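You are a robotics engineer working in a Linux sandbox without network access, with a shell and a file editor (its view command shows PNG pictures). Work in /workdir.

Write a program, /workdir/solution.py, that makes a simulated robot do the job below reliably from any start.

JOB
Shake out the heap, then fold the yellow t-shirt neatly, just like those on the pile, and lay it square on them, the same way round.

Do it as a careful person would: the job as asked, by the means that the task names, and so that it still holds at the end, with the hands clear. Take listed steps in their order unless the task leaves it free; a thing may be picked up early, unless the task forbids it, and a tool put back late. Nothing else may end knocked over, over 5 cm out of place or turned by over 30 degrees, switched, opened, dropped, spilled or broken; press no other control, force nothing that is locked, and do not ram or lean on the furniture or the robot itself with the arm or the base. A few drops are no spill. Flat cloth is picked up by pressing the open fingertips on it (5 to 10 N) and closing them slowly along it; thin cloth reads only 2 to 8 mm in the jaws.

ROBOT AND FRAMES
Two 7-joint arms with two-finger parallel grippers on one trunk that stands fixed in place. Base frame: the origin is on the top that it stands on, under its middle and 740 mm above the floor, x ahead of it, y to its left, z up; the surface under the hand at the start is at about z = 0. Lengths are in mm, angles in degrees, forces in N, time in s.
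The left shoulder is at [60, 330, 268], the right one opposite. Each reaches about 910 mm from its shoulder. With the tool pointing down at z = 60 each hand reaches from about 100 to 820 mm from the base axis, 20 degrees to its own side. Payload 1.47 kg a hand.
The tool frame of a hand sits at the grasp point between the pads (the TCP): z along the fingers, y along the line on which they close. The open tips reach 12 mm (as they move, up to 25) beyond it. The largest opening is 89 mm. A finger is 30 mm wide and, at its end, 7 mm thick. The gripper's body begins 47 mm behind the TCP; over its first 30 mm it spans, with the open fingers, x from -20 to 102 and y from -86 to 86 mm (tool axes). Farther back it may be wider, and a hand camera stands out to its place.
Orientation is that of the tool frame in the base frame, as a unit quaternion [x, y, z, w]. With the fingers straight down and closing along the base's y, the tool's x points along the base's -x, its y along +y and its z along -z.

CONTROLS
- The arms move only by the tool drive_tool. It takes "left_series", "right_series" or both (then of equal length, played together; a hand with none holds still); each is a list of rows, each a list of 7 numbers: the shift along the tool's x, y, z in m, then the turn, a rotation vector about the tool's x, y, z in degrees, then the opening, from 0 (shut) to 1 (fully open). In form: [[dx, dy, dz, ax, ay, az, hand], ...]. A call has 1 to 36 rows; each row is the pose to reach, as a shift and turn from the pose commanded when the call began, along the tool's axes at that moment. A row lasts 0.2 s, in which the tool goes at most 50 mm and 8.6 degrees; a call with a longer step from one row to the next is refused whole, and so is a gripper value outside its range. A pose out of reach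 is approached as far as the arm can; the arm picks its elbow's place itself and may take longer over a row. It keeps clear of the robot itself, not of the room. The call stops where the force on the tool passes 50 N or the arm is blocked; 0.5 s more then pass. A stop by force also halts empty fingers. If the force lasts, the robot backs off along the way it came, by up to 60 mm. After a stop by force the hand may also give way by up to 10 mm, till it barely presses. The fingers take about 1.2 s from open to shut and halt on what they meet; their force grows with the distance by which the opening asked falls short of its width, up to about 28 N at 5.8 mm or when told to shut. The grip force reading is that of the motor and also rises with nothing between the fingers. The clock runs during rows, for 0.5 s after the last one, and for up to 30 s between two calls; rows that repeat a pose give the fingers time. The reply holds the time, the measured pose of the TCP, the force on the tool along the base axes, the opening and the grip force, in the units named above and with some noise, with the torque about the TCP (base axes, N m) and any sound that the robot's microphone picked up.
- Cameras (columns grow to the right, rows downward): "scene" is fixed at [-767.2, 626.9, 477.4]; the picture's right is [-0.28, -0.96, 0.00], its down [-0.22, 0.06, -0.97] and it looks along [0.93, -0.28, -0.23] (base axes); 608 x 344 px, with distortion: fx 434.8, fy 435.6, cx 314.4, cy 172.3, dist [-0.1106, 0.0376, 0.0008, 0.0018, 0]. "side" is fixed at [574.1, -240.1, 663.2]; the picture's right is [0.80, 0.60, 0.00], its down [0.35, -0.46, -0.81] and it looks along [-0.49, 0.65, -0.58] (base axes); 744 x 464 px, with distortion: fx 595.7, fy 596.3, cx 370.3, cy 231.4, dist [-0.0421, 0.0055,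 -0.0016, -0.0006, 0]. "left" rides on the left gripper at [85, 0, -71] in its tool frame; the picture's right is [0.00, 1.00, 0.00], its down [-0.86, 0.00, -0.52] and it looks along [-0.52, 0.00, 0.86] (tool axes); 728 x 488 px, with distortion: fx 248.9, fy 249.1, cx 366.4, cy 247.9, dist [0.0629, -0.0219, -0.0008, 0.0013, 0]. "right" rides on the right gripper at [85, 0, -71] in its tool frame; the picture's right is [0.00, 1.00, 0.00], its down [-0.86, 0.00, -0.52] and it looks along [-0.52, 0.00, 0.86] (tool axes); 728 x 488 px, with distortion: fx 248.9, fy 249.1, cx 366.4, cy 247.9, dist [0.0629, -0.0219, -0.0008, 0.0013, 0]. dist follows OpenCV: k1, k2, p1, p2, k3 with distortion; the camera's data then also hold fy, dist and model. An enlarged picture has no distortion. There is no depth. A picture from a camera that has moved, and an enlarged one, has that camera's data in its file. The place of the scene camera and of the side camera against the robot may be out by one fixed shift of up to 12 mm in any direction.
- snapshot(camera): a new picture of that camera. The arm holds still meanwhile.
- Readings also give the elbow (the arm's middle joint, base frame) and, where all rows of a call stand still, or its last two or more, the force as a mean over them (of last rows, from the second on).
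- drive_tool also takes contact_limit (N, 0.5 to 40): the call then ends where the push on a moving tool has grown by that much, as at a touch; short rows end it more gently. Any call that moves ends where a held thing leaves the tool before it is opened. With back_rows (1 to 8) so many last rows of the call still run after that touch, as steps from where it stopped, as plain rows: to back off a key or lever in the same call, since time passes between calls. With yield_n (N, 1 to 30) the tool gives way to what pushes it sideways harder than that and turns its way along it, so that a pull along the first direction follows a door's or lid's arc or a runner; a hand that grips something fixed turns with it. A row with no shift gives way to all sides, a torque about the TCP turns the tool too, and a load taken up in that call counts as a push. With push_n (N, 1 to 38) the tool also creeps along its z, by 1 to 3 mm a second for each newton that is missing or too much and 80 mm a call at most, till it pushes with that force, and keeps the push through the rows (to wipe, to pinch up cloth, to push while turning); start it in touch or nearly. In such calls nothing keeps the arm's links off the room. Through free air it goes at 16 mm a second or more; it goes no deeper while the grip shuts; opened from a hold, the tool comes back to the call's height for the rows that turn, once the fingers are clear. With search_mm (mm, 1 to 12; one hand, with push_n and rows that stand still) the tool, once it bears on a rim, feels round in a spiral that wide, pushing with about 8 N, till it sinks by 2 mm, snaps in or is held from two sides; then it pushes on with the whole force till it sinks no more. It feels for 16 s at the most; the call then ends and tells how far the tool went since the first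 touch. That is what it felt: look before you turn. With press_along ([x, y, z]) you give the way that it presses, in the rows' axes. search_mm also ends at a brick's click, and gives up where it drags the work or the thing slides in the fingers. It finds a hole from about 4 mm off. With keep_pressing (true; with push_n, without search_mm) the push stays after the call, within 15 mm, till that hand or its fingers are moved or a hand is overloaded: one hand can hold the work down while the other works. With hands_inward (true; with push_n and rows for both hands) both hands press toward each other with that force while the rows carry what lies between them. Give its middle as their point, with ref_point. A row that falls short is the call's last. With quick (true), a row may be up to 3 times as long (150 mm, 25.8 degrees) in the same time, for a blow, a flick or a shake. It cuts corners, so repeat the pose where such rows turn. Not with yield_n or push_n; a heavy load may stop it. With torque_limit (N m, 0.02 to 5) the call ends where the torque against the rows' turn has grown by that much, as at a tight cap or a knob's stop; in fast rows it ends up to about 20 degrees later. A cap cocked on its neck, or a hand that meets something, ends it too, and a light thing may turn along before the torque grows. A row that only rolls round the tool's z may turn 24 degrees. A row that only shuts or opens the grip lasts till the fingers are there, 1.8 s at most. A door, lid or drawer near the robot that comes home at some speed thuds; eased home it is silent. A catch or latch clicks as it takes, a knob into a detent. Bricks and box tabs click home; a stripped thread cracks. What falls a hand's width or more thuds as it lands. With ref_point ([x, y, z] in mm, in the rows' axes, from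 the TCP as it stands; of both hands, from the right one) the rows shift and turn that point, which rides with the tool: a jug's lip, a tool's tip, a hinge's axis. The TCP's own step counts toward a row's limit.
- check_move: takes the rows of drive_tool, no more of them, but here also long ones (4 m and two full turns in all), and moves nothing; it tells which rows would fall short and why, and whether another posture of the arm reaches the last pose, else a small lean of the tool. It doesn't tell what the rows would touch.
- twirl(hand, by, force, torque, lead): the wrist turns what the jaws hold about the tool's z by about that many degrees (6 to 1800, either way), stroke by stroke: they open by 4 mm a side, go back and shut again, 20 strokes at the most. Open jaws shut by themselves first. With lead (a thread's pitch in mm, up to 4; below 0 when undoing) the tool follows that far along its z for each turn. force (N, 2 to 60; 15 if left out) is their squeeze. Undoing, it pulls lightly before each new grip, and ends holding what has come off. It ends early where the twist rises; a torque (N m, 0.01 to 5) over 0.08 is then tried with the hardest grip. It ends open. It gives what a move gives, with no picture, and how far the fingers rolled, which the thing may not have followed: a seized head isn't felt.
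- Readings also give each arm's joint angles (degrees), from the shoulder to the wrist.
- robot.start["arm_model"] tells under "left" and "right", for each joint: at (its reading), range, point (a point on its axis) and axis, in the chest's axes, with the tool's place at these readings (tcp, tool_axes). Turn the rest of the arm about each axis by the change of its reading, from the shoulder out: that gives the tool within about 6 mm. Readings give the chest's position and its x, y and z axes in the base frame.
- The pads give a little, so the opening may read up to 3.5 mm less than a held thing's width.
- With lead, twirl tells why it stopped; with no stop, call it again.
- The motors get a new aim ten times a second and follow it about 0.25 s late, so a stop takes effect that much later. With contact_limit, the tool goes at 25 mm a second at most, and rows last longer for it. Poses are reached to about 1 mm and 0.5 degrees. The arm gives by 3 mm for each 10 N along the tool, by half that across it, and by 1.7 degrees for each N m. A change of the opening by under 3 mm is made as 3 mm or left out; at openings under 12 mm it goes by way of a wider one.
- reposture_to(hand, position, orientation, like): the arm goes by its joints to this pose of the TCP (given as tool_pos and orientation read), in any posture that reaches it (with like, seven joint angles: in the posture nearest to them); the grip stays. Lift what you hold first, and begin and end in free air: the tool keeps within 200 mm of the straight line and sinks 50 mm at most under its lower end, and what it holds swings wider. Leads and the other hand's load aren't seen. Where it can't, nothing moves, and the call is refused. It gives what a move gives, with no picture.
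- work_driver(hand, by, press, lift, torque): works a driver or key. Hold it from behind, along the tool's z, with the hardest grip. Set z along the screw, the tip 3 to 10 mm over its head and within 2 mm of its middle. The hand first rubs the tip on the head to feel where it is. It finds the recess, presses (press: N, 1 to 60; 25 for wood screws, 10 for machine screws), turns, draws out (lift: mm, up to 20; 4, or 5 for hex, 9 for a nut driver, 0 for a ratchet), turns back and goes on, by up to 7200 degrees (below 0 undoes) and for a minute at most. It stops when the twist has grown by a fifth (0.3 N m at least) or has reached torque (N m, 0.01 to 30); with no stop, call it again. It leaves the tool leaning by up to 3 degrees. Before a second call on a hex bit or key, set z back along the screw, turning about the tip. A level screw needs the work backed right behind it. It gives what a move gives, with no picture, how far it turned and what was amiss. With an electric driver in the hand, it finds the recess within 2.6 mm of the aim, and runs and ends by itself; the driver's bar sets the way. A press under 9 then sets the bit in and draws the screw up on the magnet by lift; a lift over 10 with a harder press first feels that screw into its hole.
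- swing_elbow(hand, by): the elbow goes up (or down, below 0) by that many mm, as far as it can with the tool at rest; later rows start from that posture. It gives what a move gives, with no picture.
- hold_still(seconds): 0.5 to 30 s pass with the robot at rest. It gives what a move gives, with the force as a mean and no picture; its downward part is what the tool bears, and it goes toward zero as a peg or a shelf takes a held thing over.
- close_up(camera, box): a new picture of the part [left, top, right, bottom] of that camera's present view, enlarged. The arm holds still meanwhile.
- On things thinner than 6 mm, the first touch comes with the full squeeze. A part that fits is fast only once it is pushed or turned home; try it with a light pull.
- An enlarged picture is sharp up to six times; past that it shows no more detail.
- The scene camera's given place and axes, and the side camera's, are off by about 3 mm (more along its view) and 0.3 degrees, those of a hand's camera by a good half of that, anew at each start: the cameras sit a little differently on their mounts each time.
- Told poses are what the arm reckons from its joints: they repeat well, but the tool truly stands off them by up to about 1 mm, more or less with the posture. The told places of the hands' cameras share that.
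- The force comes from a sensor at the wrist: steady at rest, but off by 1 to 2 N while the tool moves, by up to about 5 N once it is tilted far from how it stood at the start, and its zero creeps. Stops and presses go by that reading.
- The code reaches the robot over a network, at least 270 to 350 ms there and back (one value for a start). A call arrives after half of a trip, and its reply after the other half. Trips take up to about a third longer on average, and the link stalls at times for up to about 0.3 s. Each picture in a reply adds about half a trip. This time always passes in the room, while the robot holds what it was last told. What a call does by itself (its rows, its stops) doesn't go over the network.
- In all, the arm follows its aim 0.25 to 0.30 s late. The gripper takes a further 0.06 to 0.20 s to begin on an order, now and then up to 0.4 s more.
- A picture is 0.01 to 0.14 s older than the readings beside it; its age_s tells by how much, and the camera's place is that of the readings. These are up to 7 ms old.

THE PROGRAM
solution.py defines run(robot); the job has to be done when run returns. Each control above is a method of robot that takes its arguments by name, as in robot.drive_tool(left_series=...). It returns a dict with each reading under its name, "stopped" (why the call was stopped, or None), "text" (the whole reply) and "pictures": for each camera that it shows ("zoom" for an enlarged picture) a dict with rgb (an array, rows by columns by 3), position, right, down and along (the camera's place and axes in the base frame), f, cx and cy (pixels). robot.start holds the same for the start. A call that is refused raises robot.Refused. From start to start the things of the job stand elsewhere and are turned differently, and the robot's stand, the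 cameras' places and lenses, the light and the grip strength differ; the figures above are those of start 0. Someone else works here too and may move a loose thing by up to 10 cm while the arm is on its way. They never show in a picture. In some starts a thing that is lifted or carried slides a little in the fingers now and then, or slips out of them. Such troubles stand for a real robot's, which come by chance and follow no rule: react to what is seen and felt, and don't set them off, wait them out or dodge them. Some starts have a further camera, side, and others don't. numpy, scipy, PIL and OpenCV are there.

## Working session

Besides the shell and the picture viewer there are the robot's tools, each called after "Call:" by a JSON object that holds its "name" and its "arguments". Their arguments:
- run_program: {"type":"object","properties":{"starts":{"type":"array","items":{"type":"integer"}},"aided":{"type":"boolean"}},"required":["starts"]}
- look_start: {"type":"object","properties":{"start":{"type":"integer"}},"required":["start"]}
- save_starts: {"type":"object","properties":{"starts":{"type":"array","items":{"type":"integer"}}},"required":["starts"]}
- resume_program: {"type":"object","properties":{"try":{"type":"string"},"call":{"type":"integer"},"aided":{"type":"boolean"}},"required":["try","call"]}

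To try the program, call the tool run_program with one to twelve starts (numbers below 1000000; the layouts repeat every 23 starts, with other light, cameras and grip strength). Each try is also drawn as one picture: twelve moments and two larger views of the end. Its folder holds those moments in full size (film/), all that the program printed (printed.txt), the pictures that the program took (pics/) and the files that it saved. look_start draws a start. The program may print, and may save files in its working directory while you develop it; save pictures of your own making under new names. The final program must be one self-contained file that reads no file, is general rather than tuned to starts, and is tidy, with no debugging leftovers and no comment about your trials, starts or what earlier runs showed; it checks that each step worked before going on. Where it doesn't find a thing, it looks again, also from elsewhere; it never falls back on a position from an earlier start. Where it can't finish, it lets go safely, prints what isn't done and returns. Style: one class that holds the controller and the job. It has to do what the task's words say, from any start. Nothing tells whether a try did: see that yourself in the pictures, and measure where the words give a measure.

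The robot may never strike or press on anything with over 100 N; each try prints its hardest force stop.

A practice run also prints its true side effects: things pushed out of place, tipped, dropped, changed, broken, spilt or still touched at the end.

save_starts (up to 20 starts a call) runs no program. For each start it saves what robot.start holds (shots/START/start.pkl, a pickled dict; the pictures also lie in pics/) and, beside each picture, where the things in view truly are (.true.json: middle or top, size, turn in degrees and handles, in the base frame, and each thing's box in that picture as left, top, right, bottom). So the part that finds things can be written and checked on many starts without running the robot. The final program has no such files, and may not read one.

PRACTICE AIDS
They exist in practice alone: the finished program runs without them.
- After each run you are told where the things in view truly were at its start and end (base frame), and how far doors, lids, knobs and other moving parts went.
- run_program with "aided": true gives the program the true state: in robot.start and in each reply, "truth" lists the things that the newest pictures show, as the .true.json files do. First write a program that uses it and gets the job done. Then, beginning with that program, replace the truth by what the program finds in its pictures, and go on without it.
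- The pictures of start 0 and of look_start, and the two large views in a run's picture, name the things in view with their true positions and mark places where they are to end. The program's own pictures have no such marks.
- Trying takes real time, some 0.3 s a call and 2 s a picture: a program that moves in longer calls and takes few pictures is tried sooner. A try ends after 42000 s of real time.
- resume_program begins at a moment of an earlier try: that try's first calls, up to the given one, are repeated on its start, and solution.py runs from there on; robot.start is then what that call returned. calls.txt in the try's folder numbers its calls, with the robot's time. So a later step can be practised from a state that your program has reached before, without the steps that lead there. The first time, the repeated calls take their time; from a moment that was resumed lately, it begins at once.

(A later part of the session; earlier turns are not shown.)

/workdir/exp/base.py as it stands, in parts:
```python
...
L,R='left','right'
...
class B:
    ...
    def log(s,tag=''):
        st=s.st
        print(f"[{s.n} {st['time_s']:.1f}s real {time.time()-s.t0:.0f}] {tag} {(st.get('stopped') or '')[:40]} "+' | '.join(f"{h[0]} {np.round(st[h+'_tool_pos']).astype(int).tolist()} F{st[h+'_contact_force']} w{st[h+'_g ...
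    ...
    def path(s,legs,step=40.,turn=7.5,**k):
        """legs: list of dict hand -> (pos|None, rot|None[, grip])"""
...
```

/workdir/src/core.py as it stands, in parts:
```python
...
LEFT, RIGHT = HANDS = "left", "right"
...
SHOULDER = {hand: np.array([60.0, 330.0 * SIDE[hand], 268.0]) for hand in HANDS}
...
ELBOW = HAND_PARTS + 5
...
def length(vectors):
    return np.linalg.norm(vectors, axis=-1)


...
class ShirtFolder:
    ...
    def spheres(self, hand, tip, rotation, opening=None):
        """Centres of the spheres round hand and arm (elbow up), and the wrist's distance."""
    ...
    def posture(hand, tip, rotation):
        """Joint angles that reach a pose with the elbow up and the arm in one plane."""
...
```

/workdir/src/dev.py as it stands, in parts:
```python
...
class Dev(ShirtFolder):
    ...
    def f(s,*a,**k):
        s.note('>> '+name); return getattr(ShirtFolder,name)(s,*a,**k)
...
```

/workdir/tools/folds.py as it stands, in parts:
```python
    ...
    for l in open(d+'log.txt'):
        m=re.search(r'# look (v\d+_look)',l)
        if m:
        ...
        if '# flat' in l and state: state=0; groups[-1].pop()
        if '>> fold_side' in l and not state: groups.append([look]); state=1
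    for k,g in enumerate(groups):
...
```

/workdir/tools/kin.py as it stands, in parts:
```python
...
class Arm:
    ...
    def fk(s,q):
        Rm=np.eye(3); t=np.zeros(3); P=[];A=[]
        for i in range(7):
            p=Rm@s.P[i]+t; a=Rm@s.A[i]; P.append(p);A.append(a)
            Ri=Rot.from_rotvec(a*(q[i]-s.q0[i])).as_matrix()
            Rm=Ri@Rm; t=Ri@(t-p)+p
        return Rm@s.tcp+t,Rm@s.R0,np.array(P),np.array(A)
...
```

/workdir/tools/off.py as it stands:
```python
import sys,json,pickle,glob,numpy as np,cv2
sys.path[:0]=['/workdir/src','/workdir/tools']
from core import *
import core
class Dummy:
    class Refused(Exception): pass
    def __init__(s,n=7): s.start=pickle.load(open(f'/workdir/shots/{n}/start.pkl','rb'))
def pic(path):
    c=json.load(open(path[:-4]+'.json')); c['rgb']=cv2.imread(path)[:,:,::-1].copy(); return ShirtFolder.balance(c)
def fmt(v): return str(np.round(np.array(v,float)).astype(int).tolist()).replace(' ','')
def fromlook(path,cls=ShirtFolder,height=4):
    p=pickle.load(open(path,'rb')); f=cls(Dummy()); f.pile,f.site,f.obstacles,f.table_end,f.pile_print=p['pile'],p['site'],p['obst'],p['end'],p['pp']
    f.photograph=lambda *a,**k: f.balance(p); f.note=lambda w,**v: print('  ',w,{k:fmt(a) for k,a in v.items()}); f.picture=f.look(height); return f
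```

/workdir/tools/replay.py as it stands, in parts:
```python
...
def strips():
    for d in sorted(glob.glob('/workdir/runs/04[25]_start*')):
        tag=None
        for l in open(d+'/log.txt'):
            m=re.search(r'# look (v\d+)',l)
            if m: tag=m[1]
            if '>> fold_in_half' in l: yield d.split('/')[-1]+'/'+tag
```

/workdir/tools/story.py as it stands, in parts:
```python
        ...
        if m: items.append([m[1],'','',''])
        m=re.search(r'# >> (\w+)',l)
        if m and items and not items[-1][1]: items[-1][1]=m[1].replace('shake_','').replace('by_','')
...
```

View /workdir/viz/a.jpg

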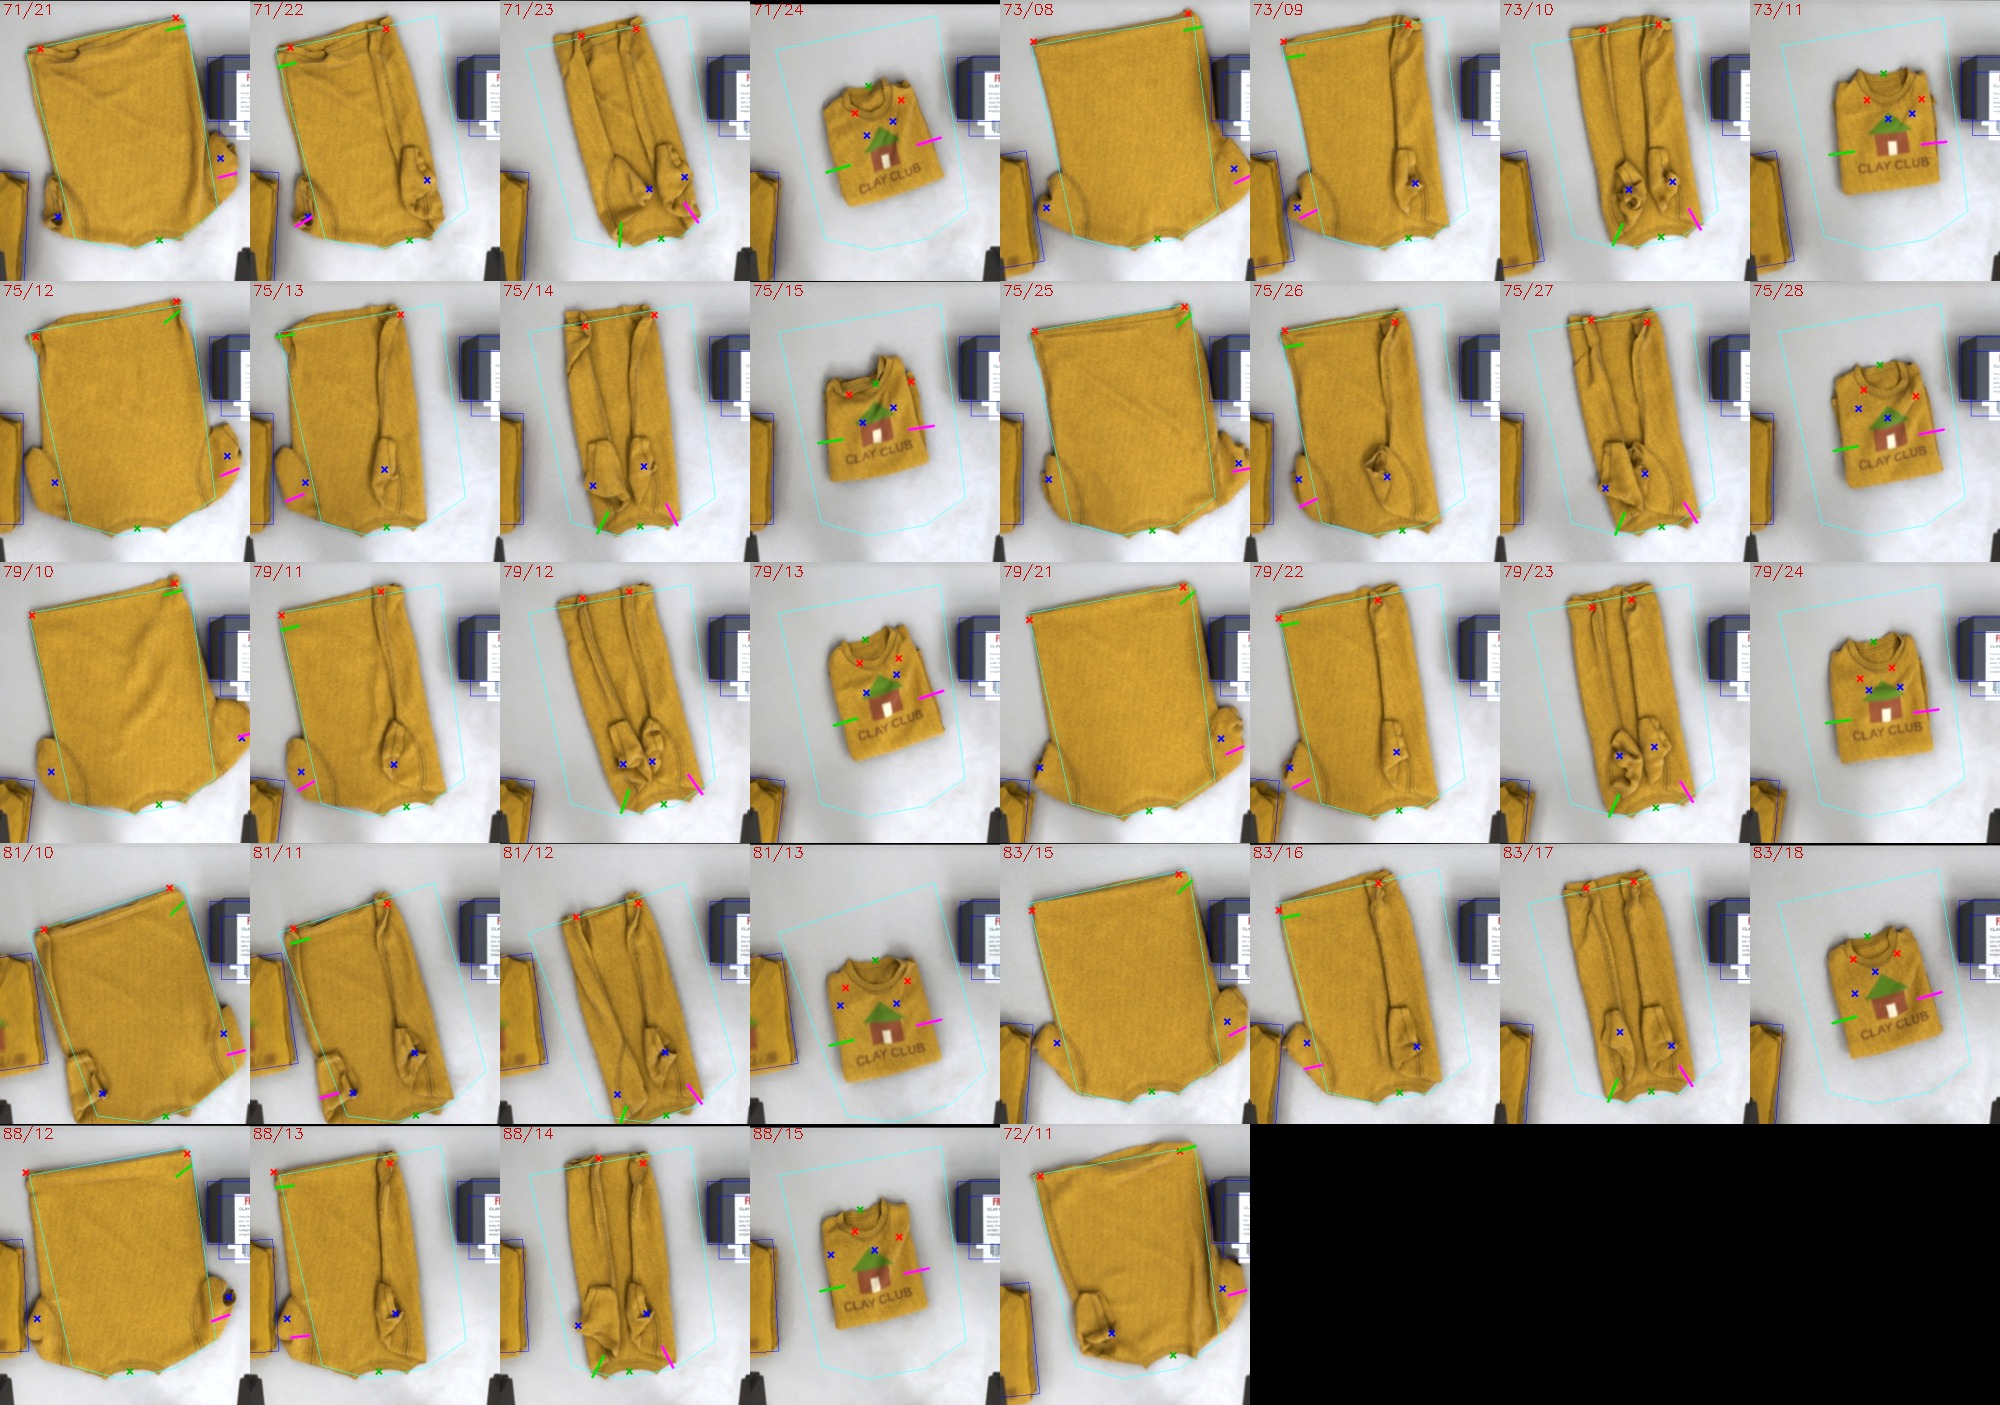

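```bash
cd /workdir && cat > tools/after.py <<'E'
import sys,re,cv2,glob,numpy as np
# after.py RUN action width before after per: looks round each action
run,act,w,nb,na,per=sys.argv[1],sys.argv[2],*map(int,sys.argv[3:7]); rows=[]
for d in sorted(glob.glob(f'/workdir/runs/{run}_start*/')):
    items=[]
    for l in open(d+'log.txt'):
        m=re.search(r'# look (v\d+_look)',l)
        if m: items.append([m[1],''])
        m=re.search(r'# >> (\w+)',l)
        if m and items and not items[-1][1]: items[-1][1]=m[1].replace('shake_','').replace('by_','')
    for i,it in enumerate(items):
        if it[1]!=act: continue
        ims=[]
        for t,a in items[max(i-nb,0):i+na+1]:
            im=cv2.convertScaleAbs(cv2.resize(cv2.imread(d+t+'.jpg')[30:570,110:650],(w,w),interpolation=cv2.INTER_AREA),alpha=1.15); cv2.putText(im,f"{d.split('start')[1]}{t[1:3]} {a}",(2,14),0,0.5,(0,0,200),1); ims.append(im)
        while len(ims)<nb+na+1: ims.append(ims[0]*0)
        rows.append(np.hstack(ims))
while len(rows)%per: rows.append(rows[0]*0)
cv2.imwrite('/workdir/viz/a.jpg',np.vstack([np.hstack(rows[i:i+per]) for i in range(0,len(rows),per)]),[1,92])
E
python3 tools/after.py 046 turn_over 240 0 3 2
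```

```text
(no output)
```

View /workdir/viz/a.jpg

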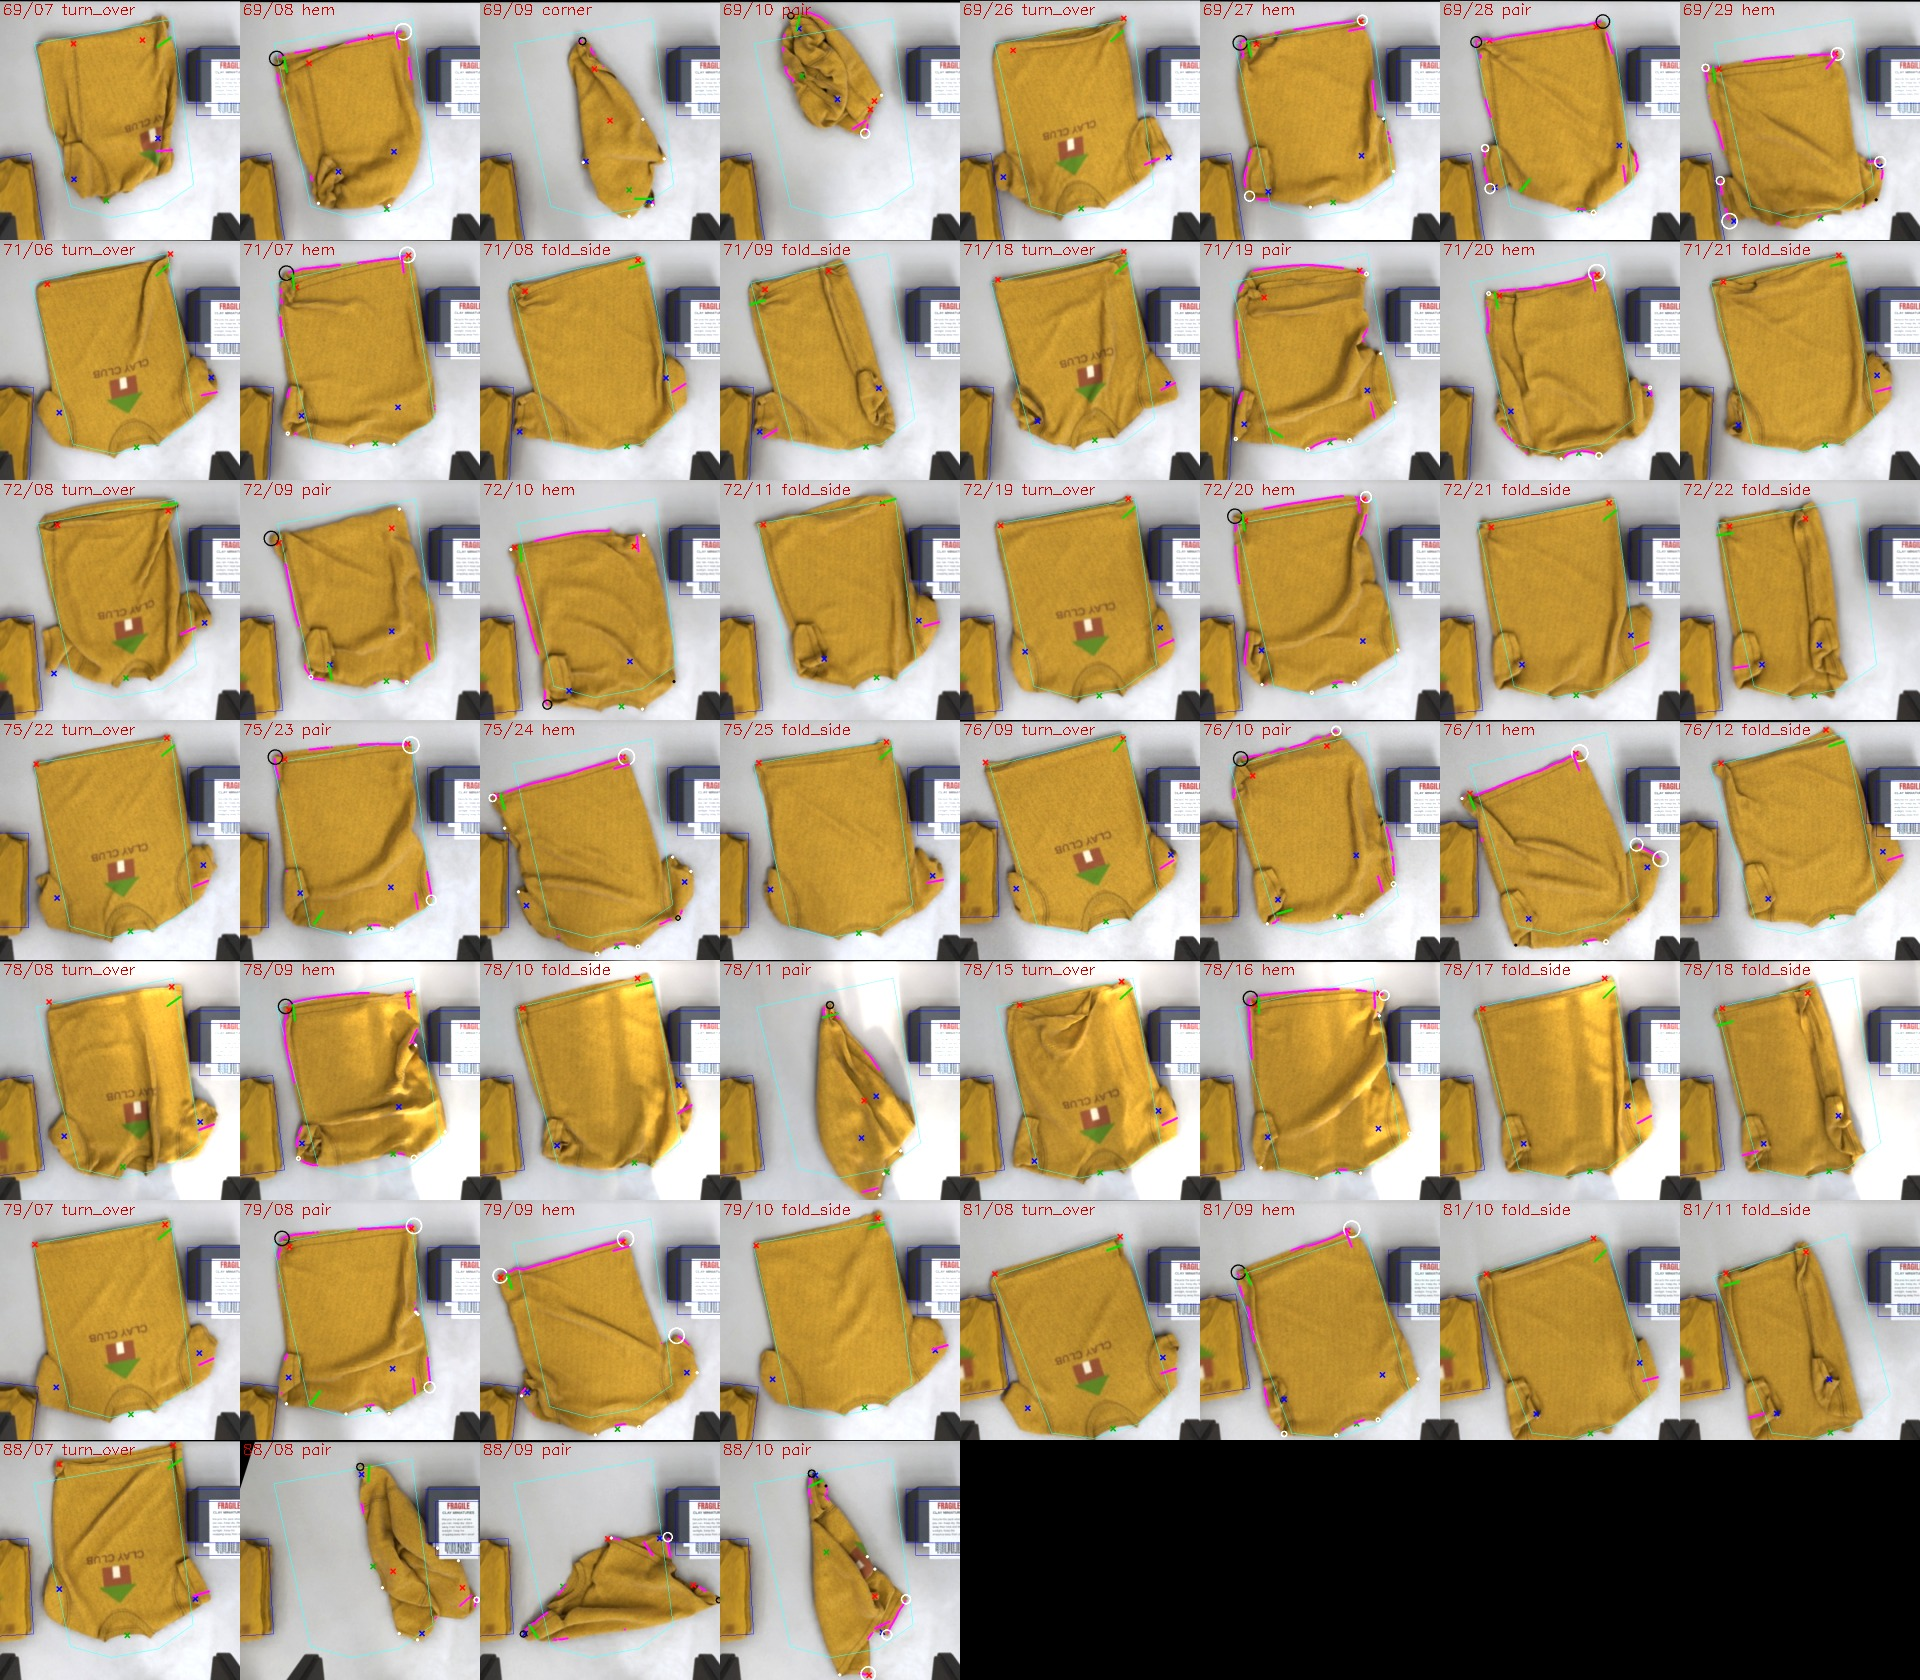

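```bash
cd /workdir && python3 tools/story.py 046 74,76 198 10
```

```text
(no output)
```

View /workdir/viz/a.jpg

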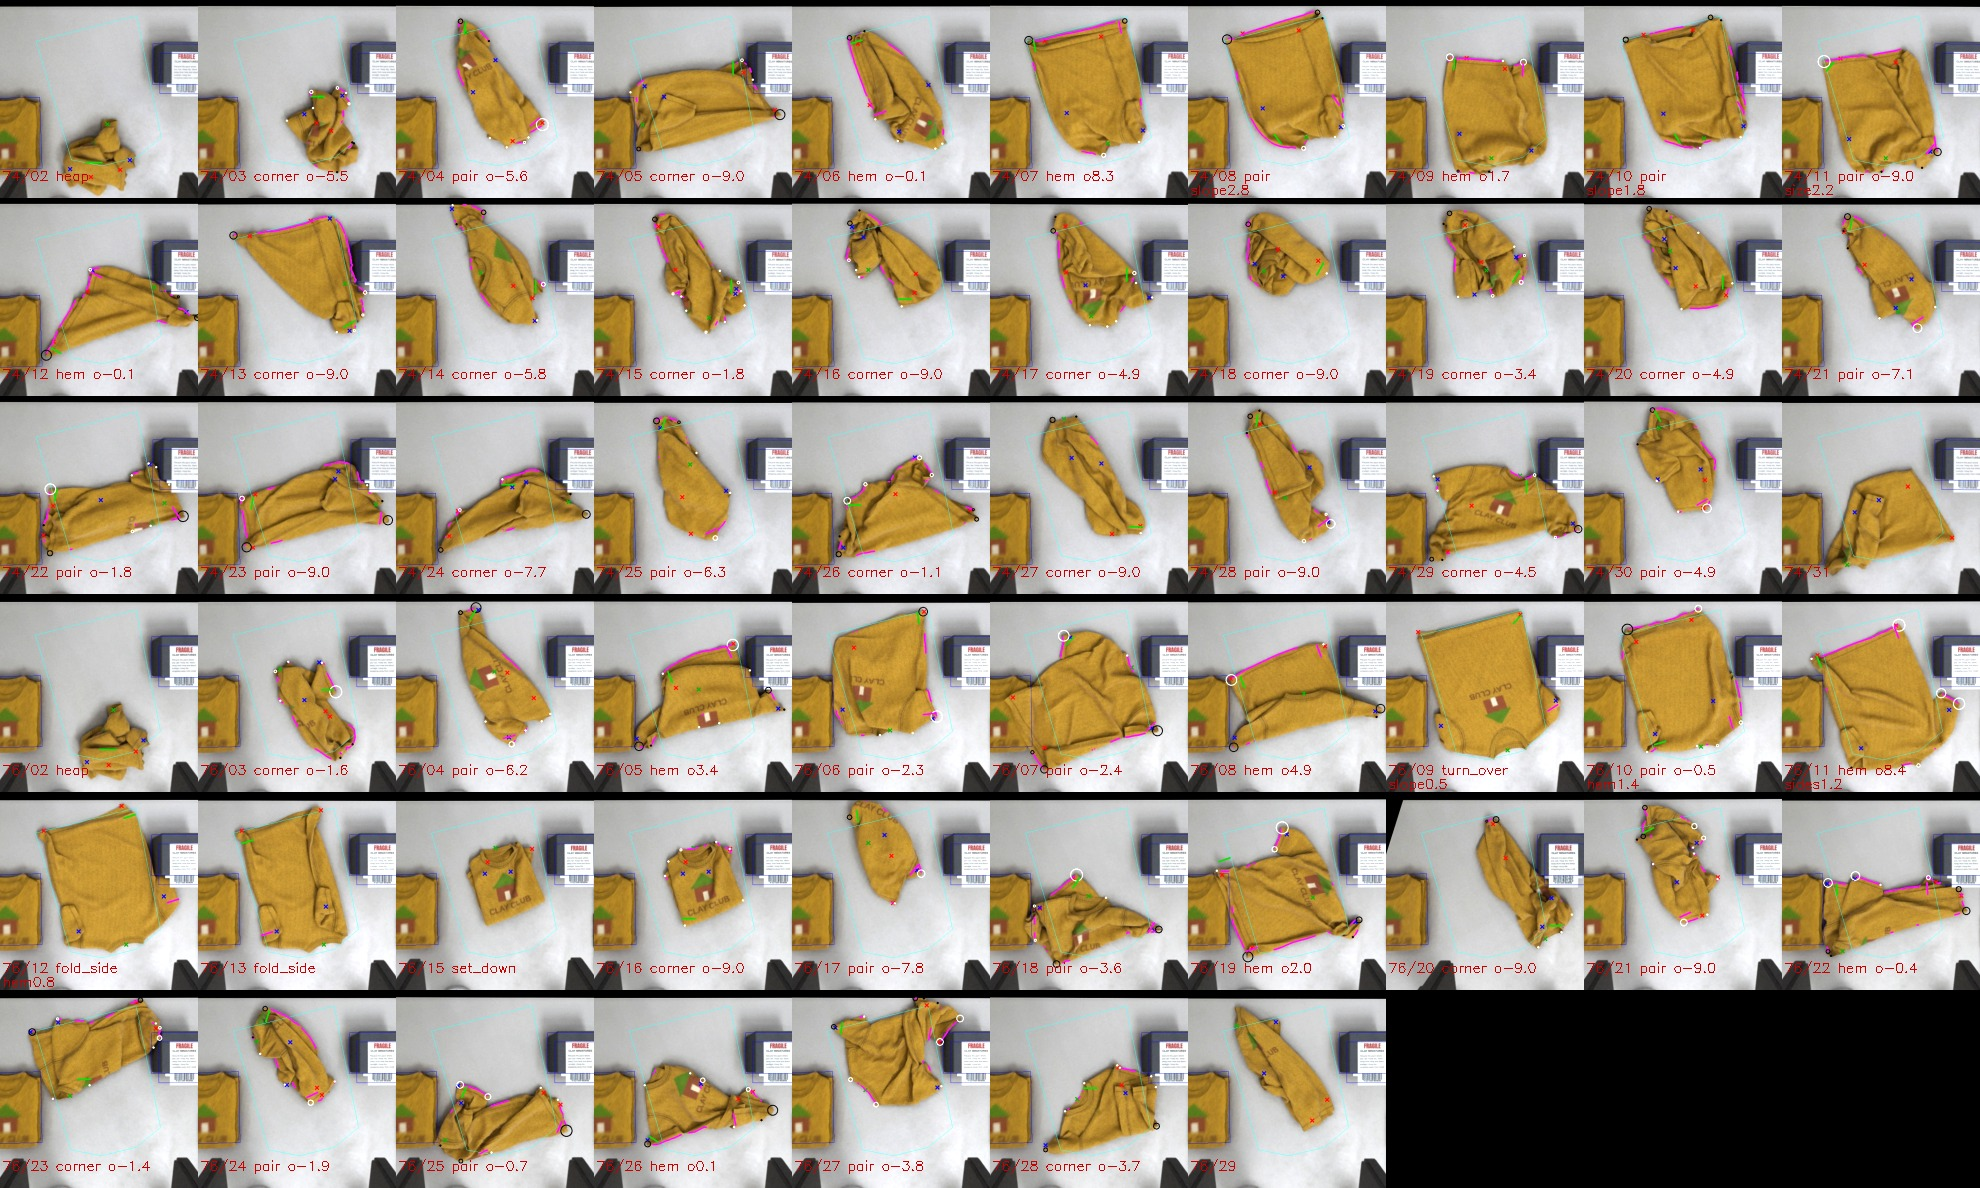

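```bash
cd /workdir && cat > tools/pin.py <<'E'
import sys,re,glob; sys.path.insert(0,'/workdir/tools')
from off import *
from kin import Arm
A={h:Arm(h) for h in HANDS}; rows=[]
for run in sys.argv[1].split(','):
  for d in sorted(glob.glob(f'/workdir/runs/{run}_start*')):
    L=open(d+'/log.txt').read().split('\n'); act=''; todo=None
    for l in L:
        m=re.search(r'# >> (\w+)',l)
        if m: act=m[1].replace('shake_','')
        if '# pinch' in l: todo=[h for h in HANDS if h[0]+':(' in l]; n=0
        m=re.search(r'l(\S+)t\d+ F(\d+) w(\S+) r(\S+)t\d+ F(\d+) w(\S+) (\[[-\d,]+\]) (\[[-\d,]+\]) drive push_n',l)
        if m and todo:
            n+=1
            for h in list(todo):
                k=h==RIGHT; t,R,P,_=A[h].fk(np.radians(eval(m[7+k]))); w=float(m[3+3*k])
                rows.append((abs(np.degrees(np.arcsin(R[2,1]))),np.degrees(np.arcsin(R[2,0])),w,n,act,h,d[14:],m[1+3*k],l.split()[0]))
                if w>=.8: todo.remove(h)
rows=[r for r in rows if r[4]!='stack']
for lo,hi in((0,3),(3,6),(6,9),(9,12),(12,16),(16,40)):
    q=[r for r in rows if lo<=r[0]<hi and r[3]==1]; print(lo,hi,len(q),'empty',sum(r[2]<.8 for r in q),'thin',sum(.8<=r[2]<2.5 for r in q))
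for r in rows:
    if r[2]<.8 or r[3]>1: print(f'{r[0]:.0f} {r[1]:.0f}',*r[2:])
E
python3 tools/pin.py 045,046
```

```text
0 3 692 empty 4 thin 11
3 6 37 empty 1 thin 3
6 9 5 empty 0 thin 0
9 12 2 empty 0 thin 0
12 16 2 empty 0 thin 2
16 40 9 empty 2 thin 4
24 -4 0.0 1 by_hem right 046_start69 [618,222,6] [113
24 -5 0.0 2 by_hem right 046_start69 [610,220,14] [117
24 -5 0.0 3 by_hem right 046_start69 [611,220,16] [121
0 -0 0.0 1 by_pair left 046_start73 [565,301,6] [43
1 0 3.2 2 by_pair left 046_start73 [566,302,7] [47
1 -0 0.0 1 by_pair left 046_start75 [621,399,6] [302
0 -0 6.4 2 by_pair left 046_start75 [620,399,8] [306
1 0 0.0 1 by_hem right 046_start76 [545,102,3] [60
0 -0 4.3 2 by_hem right 046_start76 [545,103,4] [64
3 9 0.0 1 by_hem right 046_start76 [605,166,5] [167
4 9 3.9 2 by_hem right 046_start76 [605,167,6] [171
0 -0 0.0 1 by_hem left 046_start76 [514,400,2] [298
0 -0 0.0 2 by_hem left 046_start76 [514,399,1] [302
0 0 0.0 3 by_hem left 046_start76 [514,399,2] [306
31 9 0.4 1 turn_over left 046_start88 [641,-16,18] [95
30 10 0.0 2 turn_over left 046_start88 [640,-16,21] [99
30 9 0.0 3 turn_over left 046_start88 [640,-16,24] [103
```

```bash
cd /workdir && cat > /tmp/s.py <<'E'
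import sys,re,glob; sys.path.insert(0,'/workdir/tools')
from off import *
from kin import Arm
A=Arm(LEFT); f=ShirtFolder(Dummy()); rows=[]
for d in sorted(glob.glob('/workdir/runs/04[56]_start*')):
    act=''
    for l in open(d+'/log.txt'):
        m=re.search(r'# >> (\w+)',l)
        if m: act=m[1].replace('shake_','')
        m=re.search(r'^\[(\d+) .*w[\d.]+ (\[[-\d,]+\]) (\[[-\d,]+\]) drive',l)
        if m:
            q=np.radians(eval(m[2])); t,R,P,_=A.fk(q); tip=t+R[:,2]*23; rot=Rotation.from_matrix(R)
            c,reach=f.spheres(LEFT,tip,rot); along=R[:,2]; fl=tip-270*along-SHOULDER[LEFT]; rad=fl*[1,1,0]/length(fl[:2])
            inw=-np.cross(rad,along)[2]; j6=f.posture(LEFT,tip,rot)[5]
            rows.append((inw,j6,P[3][1]-c[0,ELBOW-1,1],P[3][1]-c[0,ELBOW,1],act,d[14:],m[1],fmt(tip),m[2]))
for r in sorted(rows,key=lambda r:-r[3])[:22]: print(f'{r[0]:.2f} j6 {r[1]:.0f} stray {r[2]:.0f} over {r[3]:.0f}',*r[4:])
print()
for r in sorted([r for r in rows if r[0]>0.45 and r[4]=='fold_side'],key=lambda r:r[1])[::2]: print(f'{r[0]:.2f} j6 {r[1]:.0f} stray {r[2]:.0f} over {r[3]:.0f}',*r[4:])
E
python3 /tmp/s.py; cat tools/replay.py
```

```text
0.36 j6 31 stray 142 over 99 fold_side 046_start71 330 [624,225,134] [-60,36,70,118,-23,34,34]
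0.36 j6 31 stray 142 over 99 fold_side 046_start71 331 [624,225,134] [-60,36,70,118,-23,34,34]
0.37 j6 42 stray 126 over 80 fold_side 046_start71 117 [610,238,129] [-57,34,66,114,-14,43,30]
0.37 j6 42 stray 126 over 80 fold_side 046_start71 118 [610,238,129] [-57,34,66,114,-14,43,30]
0.40 j6 35 stray 112 over 68 fold_side 046_start73 119 [625,306,132] [-64,30,64,118,-6,35,10]
0.40 j6 35 stray 112 over 68 fold_side 046_start73 120 [625,306,132] [-64,30,64,118,-6,35,10]
0.71 j6 15 stray 204 over 67 fold_side 046_start71 329 [621,223,59] [-67,63,68,121,-24,23,18]
0.05 j6 67 stray 102 over 64 stack 046_start83 275 [304,492,187] [4,-38,-35,147,-18,70,-22]
0.70 j6 -2 stray 203 over 64 fold_side 046_start71 327 [625,201,19] [-61,65,61,123,-27,10,16]
0.70 j6 -2 stray 203 over 64 fold_side 046_start71 328 [625,201,19] [-61,65,61,123,-27,10,16]
0.55 j6 -12 stray 161 over 61 fold_side 046_start78 148 [635,59,54] [-35,53,54,121,-20,-4,30]
0.55 j6 -12 stray 161 over 61 set_down 046_start78 149 [635,59,54] [-35,53,54,121,-20,-4,30]
0.55 j6 -12 stray 161 over 61 set_down 046_start78 150 [635,59,54] [-35,53,54,121,-20,-4,30]
0.55 j6 -12 stray 161 over 61 set_down 046_start78 151 [635,59,54] [-35,53,54,121,-20,-4,30]
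0.48 j6 -13 stray 142 over 58 by_pair 046_start71 42 [675,300,15] [-51,50,46,123,-20,-7,-40]
0.48 j6 -15 stray 144 over 56 by_pair 046_start71 43 [687,296,16] [-50,52,46,121,-20,-8,-40]
0.70 j6 23 stray 189 over 55 fold_side 046_start71 116 [608,234,59] [-67,58,67,121,-14,27,13]
0.42 j6 -21 stray 124 over 55 by_pair 046_start71 187 [680,325,25] [-47,46,39,125,-25,-16,-29]
0.17 j6 40 stray 81 over 52 stack 046_start81 207 [309,419,61] [8,-29,-40,166,-13,41,-9]
0.41 j6 -22 stray 120 over 52 by_pair 046_start71 188 [683,328,15] [-45,47,37,124,-24,-17,-29]
0.60 j6 -8 stray 166 over 52 fold_side 046_start72 163 [632,48,42] [-35,57,56,118,-14,1,25]
0.60 j6 -8 stray 166 over 52 set_down 046_start72 164 [632,48,42] [-35,57,56,118,-14,1,24]

0.55 j6 -12 stray 161 over 61 fold_side 046_start78 148 [635,59,54] [-35,53,54,121,-20,-4,30]
0.68 j6 -8 stray 180 over 44 fold_side 046_start76 190 [625,175,12] [-53,59,59,125,3,3,-3]
0.57 j6 -3 stray 84 over -18 fold_side 046_start81 149 [542,76,12] [-23,35,46,127,58,12,2]
0.70 j6 -2 stray 203 over 64 fold_side 046_start71 327 [625,201,19] [-61,65,61,123,-27,10,16]
0.64 j6 -2 stray 104 over -21 fold_side 045_start20 146 [622,98,19] [-28,45,47,116,47,13,10]
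0.67 j6 1 stray 164 over 30 fold_side 045_start16 166 [631,118,21] [-43,57,57,118,4,10,1]
0.66 j6 1 stray 95 over -35 fold_side 045_start11 321 [575,74,14] [-25,41,45,120,52,18,1]
0.64 j6 4 stray 94 over -25 fold_side 045_start20 148 [616,121,64] [-33,36,49,120,48,18,12]
0.58 j6 5 stray 84 over -25 fold_side 046_start78 271 [595,86,11] [-21,40,41,118,42,16,14]
0.68 j6 7 stray 87 over -50 fold_side 045_start21 277 [598,73,15] [-22,43,41,114,47,23,5]
0.70 j6 8 stray 99 over -34 fold_side 046_start76 192 [620,196,58] [-44,37,50,121,46,23,-28]
0.69 j6 10 stray 75 over -64 fold_side 045_start16 312 [595,118,10] [-24,40,37,116,51,27,0]
0.70 j6 11 stray 81 over -57 fold_side 046_start83 218 [589,126,18] [-28,39,40,118,49,27,-1]
0.60 j6 12 stray 65 over -42 fold_side 046_start72 334 [603,113,60] [-23,31,39,119,46,24,7]
0.70 j6 12 stray 30 over -107 fold_side 045_start17 264 [598,291,18] [-32,31,24,121,63,36,-12]
0.61 j6 13 stray 70 over -47 fold_side 046_start72 333 [599,80,19] [-17,39,36,114,42,24,10]
0.70 j6 14 stray 185 over 44 fold_side 046_start71 115 [617,213,15] [-60,62,61,119,-14,21,12]
0.67 j6 15 stray 165 over 33 fold_side 046_start73 116 [633,279,23] [-63,56,59,119,-6,20,-6]
0.70 j6 15 stray 184 over 45 fold_side 046_start71 114 [619,217,18] [-60,61,61,119,-14,21,12]
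0.55 j6 16 stray 51 over -50 fold_side 046_start88 198 [592,83,14] [-10,36,29,114,40,26,14]
0.70 j6 17 stray 72 over -68 fold_side 045_start8 227 [616,178,16] [-30,40,36,114,46,31,0]
0.70 j6 17 stray 68 over -75 fold_side 045_start18 197 [596,56,21] [-15,42,34,109,46,32,3]
0.69 j6 18 stray 66 over -75 fold_side 045_start18 196 [598,66,16] [-15,42,33,109,45,32,3]
0.69 j6 18 stray 66 over -65 fold_side 046_start83 219 [590,156,58] [-31,31,39,120,49,33,2]
0.70 j6 18 stray 147 over 5 fold_side 045_start13 304 [630,182,22] [-48,54,55,114,9,24,-4]
0.72 j6 20 stray 155 over 9 fold_side 046_start79 151 [627,283,21] [-63,56,58,117,4,25,-10]
0.70 j6 23 stray 189 over 55 fold_side 046_start71 116 [608,234,59] [-67,58,67,121,-14,27,13]
0.69 j6 24 stray 58 over -77 fold_side 045_start18 198 [601,88,60] [-18,35,33,111,45,37,6]
0.73 j6 25 stray 170 over 27 fold_side 046_start73 118 [623,297,61] [-71,56,65,119,-3,28,-9]
0.70 j6 26 stray 10 over -127 fold_side 046_start69 296 [561,304,13] [-28,29,15,122,58,46,-46]
0.64 j6 26 stray 49 over -79 fold_side 046_start83 113 [600,147,11] [-18,38,27,111,42,37,2]
0.71 j6 29 stray 52 over -91 fold_side 045_start22 155 [618,264,15] [-34,39,29,111,44,41,-3]
0.71 j6 29 stray 47 over -97 fold_side 045_start1 84 [621,263,15] [-32,39,27,110,45,42,-5]
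0.71 j6 33 stray 42 over -102 fold_side 046_start75 410 [605,271,13] [-32,38,25,111,45,45,-7]
0.64 j6 33 stray 40 over -80 fold_side 046_start83 115 [604,179,58] [-21,31,26,112,41,43,4]
0.71 j6 35 stray 41 over -102 fold_side 046_start79 354 [610,282,18] [-33,38,25,110,44,46,-7]
0.70 j6 37 stray 45 over -92 fold_side 045_start22 157 [613,276,65] [-36,32,29,112,43,47,-1]
0.71 j6 38 stray 142 over 3 fold_side 046_start79 152 [621,300,68] [-65,50,60,113,6,38,-7]
0.71 j6 38 stray 57 over -89 fold_side 046_start75 182 [623,274,19] [-36,42,30,106,37,46,-4]
0.70 j6 44 stray 36 over -100 fold_side 046_start79 356 [600,293,60] [-35,32,25,111,42,52,-4]
import sys,re; sys.path.insert(0,'/workdir/tools')
from fake import *
def situation(path):
    """fake robot at a logged look"""
    n=int(re.search(r'start(\d+)',path)[1]); r=Fake(7); f=ShirtFolder(r); p=pickle.load(open(f'/workdir/runs/{path}_look.pkl','rb'))
    f.pile,f.site,f.obstacles,f.table_end,f.pile_print,f.last_held=p['pile'],p['site'],p['obst'],np.array([715,p['end'][1]]),p['pp'],p['held']
    f.find_shirt(f.balance(p),4); f.follow_pile=lambda *a,**k:None; f.find_dragged_hem=lambda *a:283; rec=[]
    def photo(x,y,box=None):
        f.park(RIGHT); f.travel({LEFT:f.goal(LEFT,(x-62,y,380),(12,0),0)}); return p
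    f.photograph=photo
    def hook(kind,like):
        f.state=r.st; S={h:f.spheres(h,*f.pose(h)) for h in HANDS}; row={'kind':kind}
        for h in HANDS:
            c,reach=S[h]; tip,rot=f.pose(h); z=rot.apply([0,0,1]); q=f.posture(h,tip,rot); g=f.room_gaps(c)[0]
            own=(length(c[0,FINGERS:HAND_PARTS,None]-c[0,None,-4:])-RADII[-4:]-RADII[FINGERS:HAND_PARTS,None]).min()
            row[h]=dict(tip=tip,lean=np.degrees(np.arccos(min(1,-z[2]))),to=bearing(z),room=g[:HAND_PARTS].min(),elbow=g[ELBOW],own=own,reach=reach[0],j2=q[1],j6=q[5],j7=abs(q[6]))
        d=length(S[LEFT][0][0][:,None]-S[RIGHT][0][0])-RADII-RADII[:,None]
        row['apart']=d.min(); row['hands']=d[:HAND_PARTS,:HAND_PARTS].min(); rec.append(row)
    r.hook=hook; photo(485,f.site[1]+40); rec.clear()
    return f,rec
def show(rec,step=1):
    for x in rec[::step]: print('  ',x['kind'],round(x['apart']),round(x['hands']),*(f"{fmt(x[h]['tip'])} {x[h]['lean']:.0f}>{x[h]['to']:.0f} rm{x[h]['room']:.0f} el{x[h]['elbow']:.0f} own{x[h]['own']:.0f} re{x[h]['reach']:.0f}" for h in HANDS))
def brief(rec):
    if not rec: return ''
    push=[x for x in rec if x['kind']=='push']; m=lambda h,k:min(x[h][k] for x in rec)
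    return f"apart{min(x['apart'] for x in rec):4.0f} hands{min(x['hands'] for x in rec):4.0f} elbow{m(LEFT,'elbow'):4.0f} j2{m(LEFT,'j2'):4.0f} "+' | '.join(f"room{m(h,'room'):4.0f} own{m(h,'own'):4.0f} re{m(h,'reach'):4.0f}-{max(x[h]['reach'] for x in rec):3.0f} lean{max(x[h]['lean'] for x in rec):3.0f} p{push[0][h]['lean'] if push else -1:3.0f}" for h in HANDS)
def strips():
    for d in sorted(glob.glob('/workdir/runs/04[25]_start*')):
        tag=None
        for l in open(d+'/log.txt'):
            m=re.search(r'# look (v\d+)',l)
            if m: tag=m[1]
            if '>> fold_in_half' in l: yield d.split('/')[-1]+'/'+tag
```

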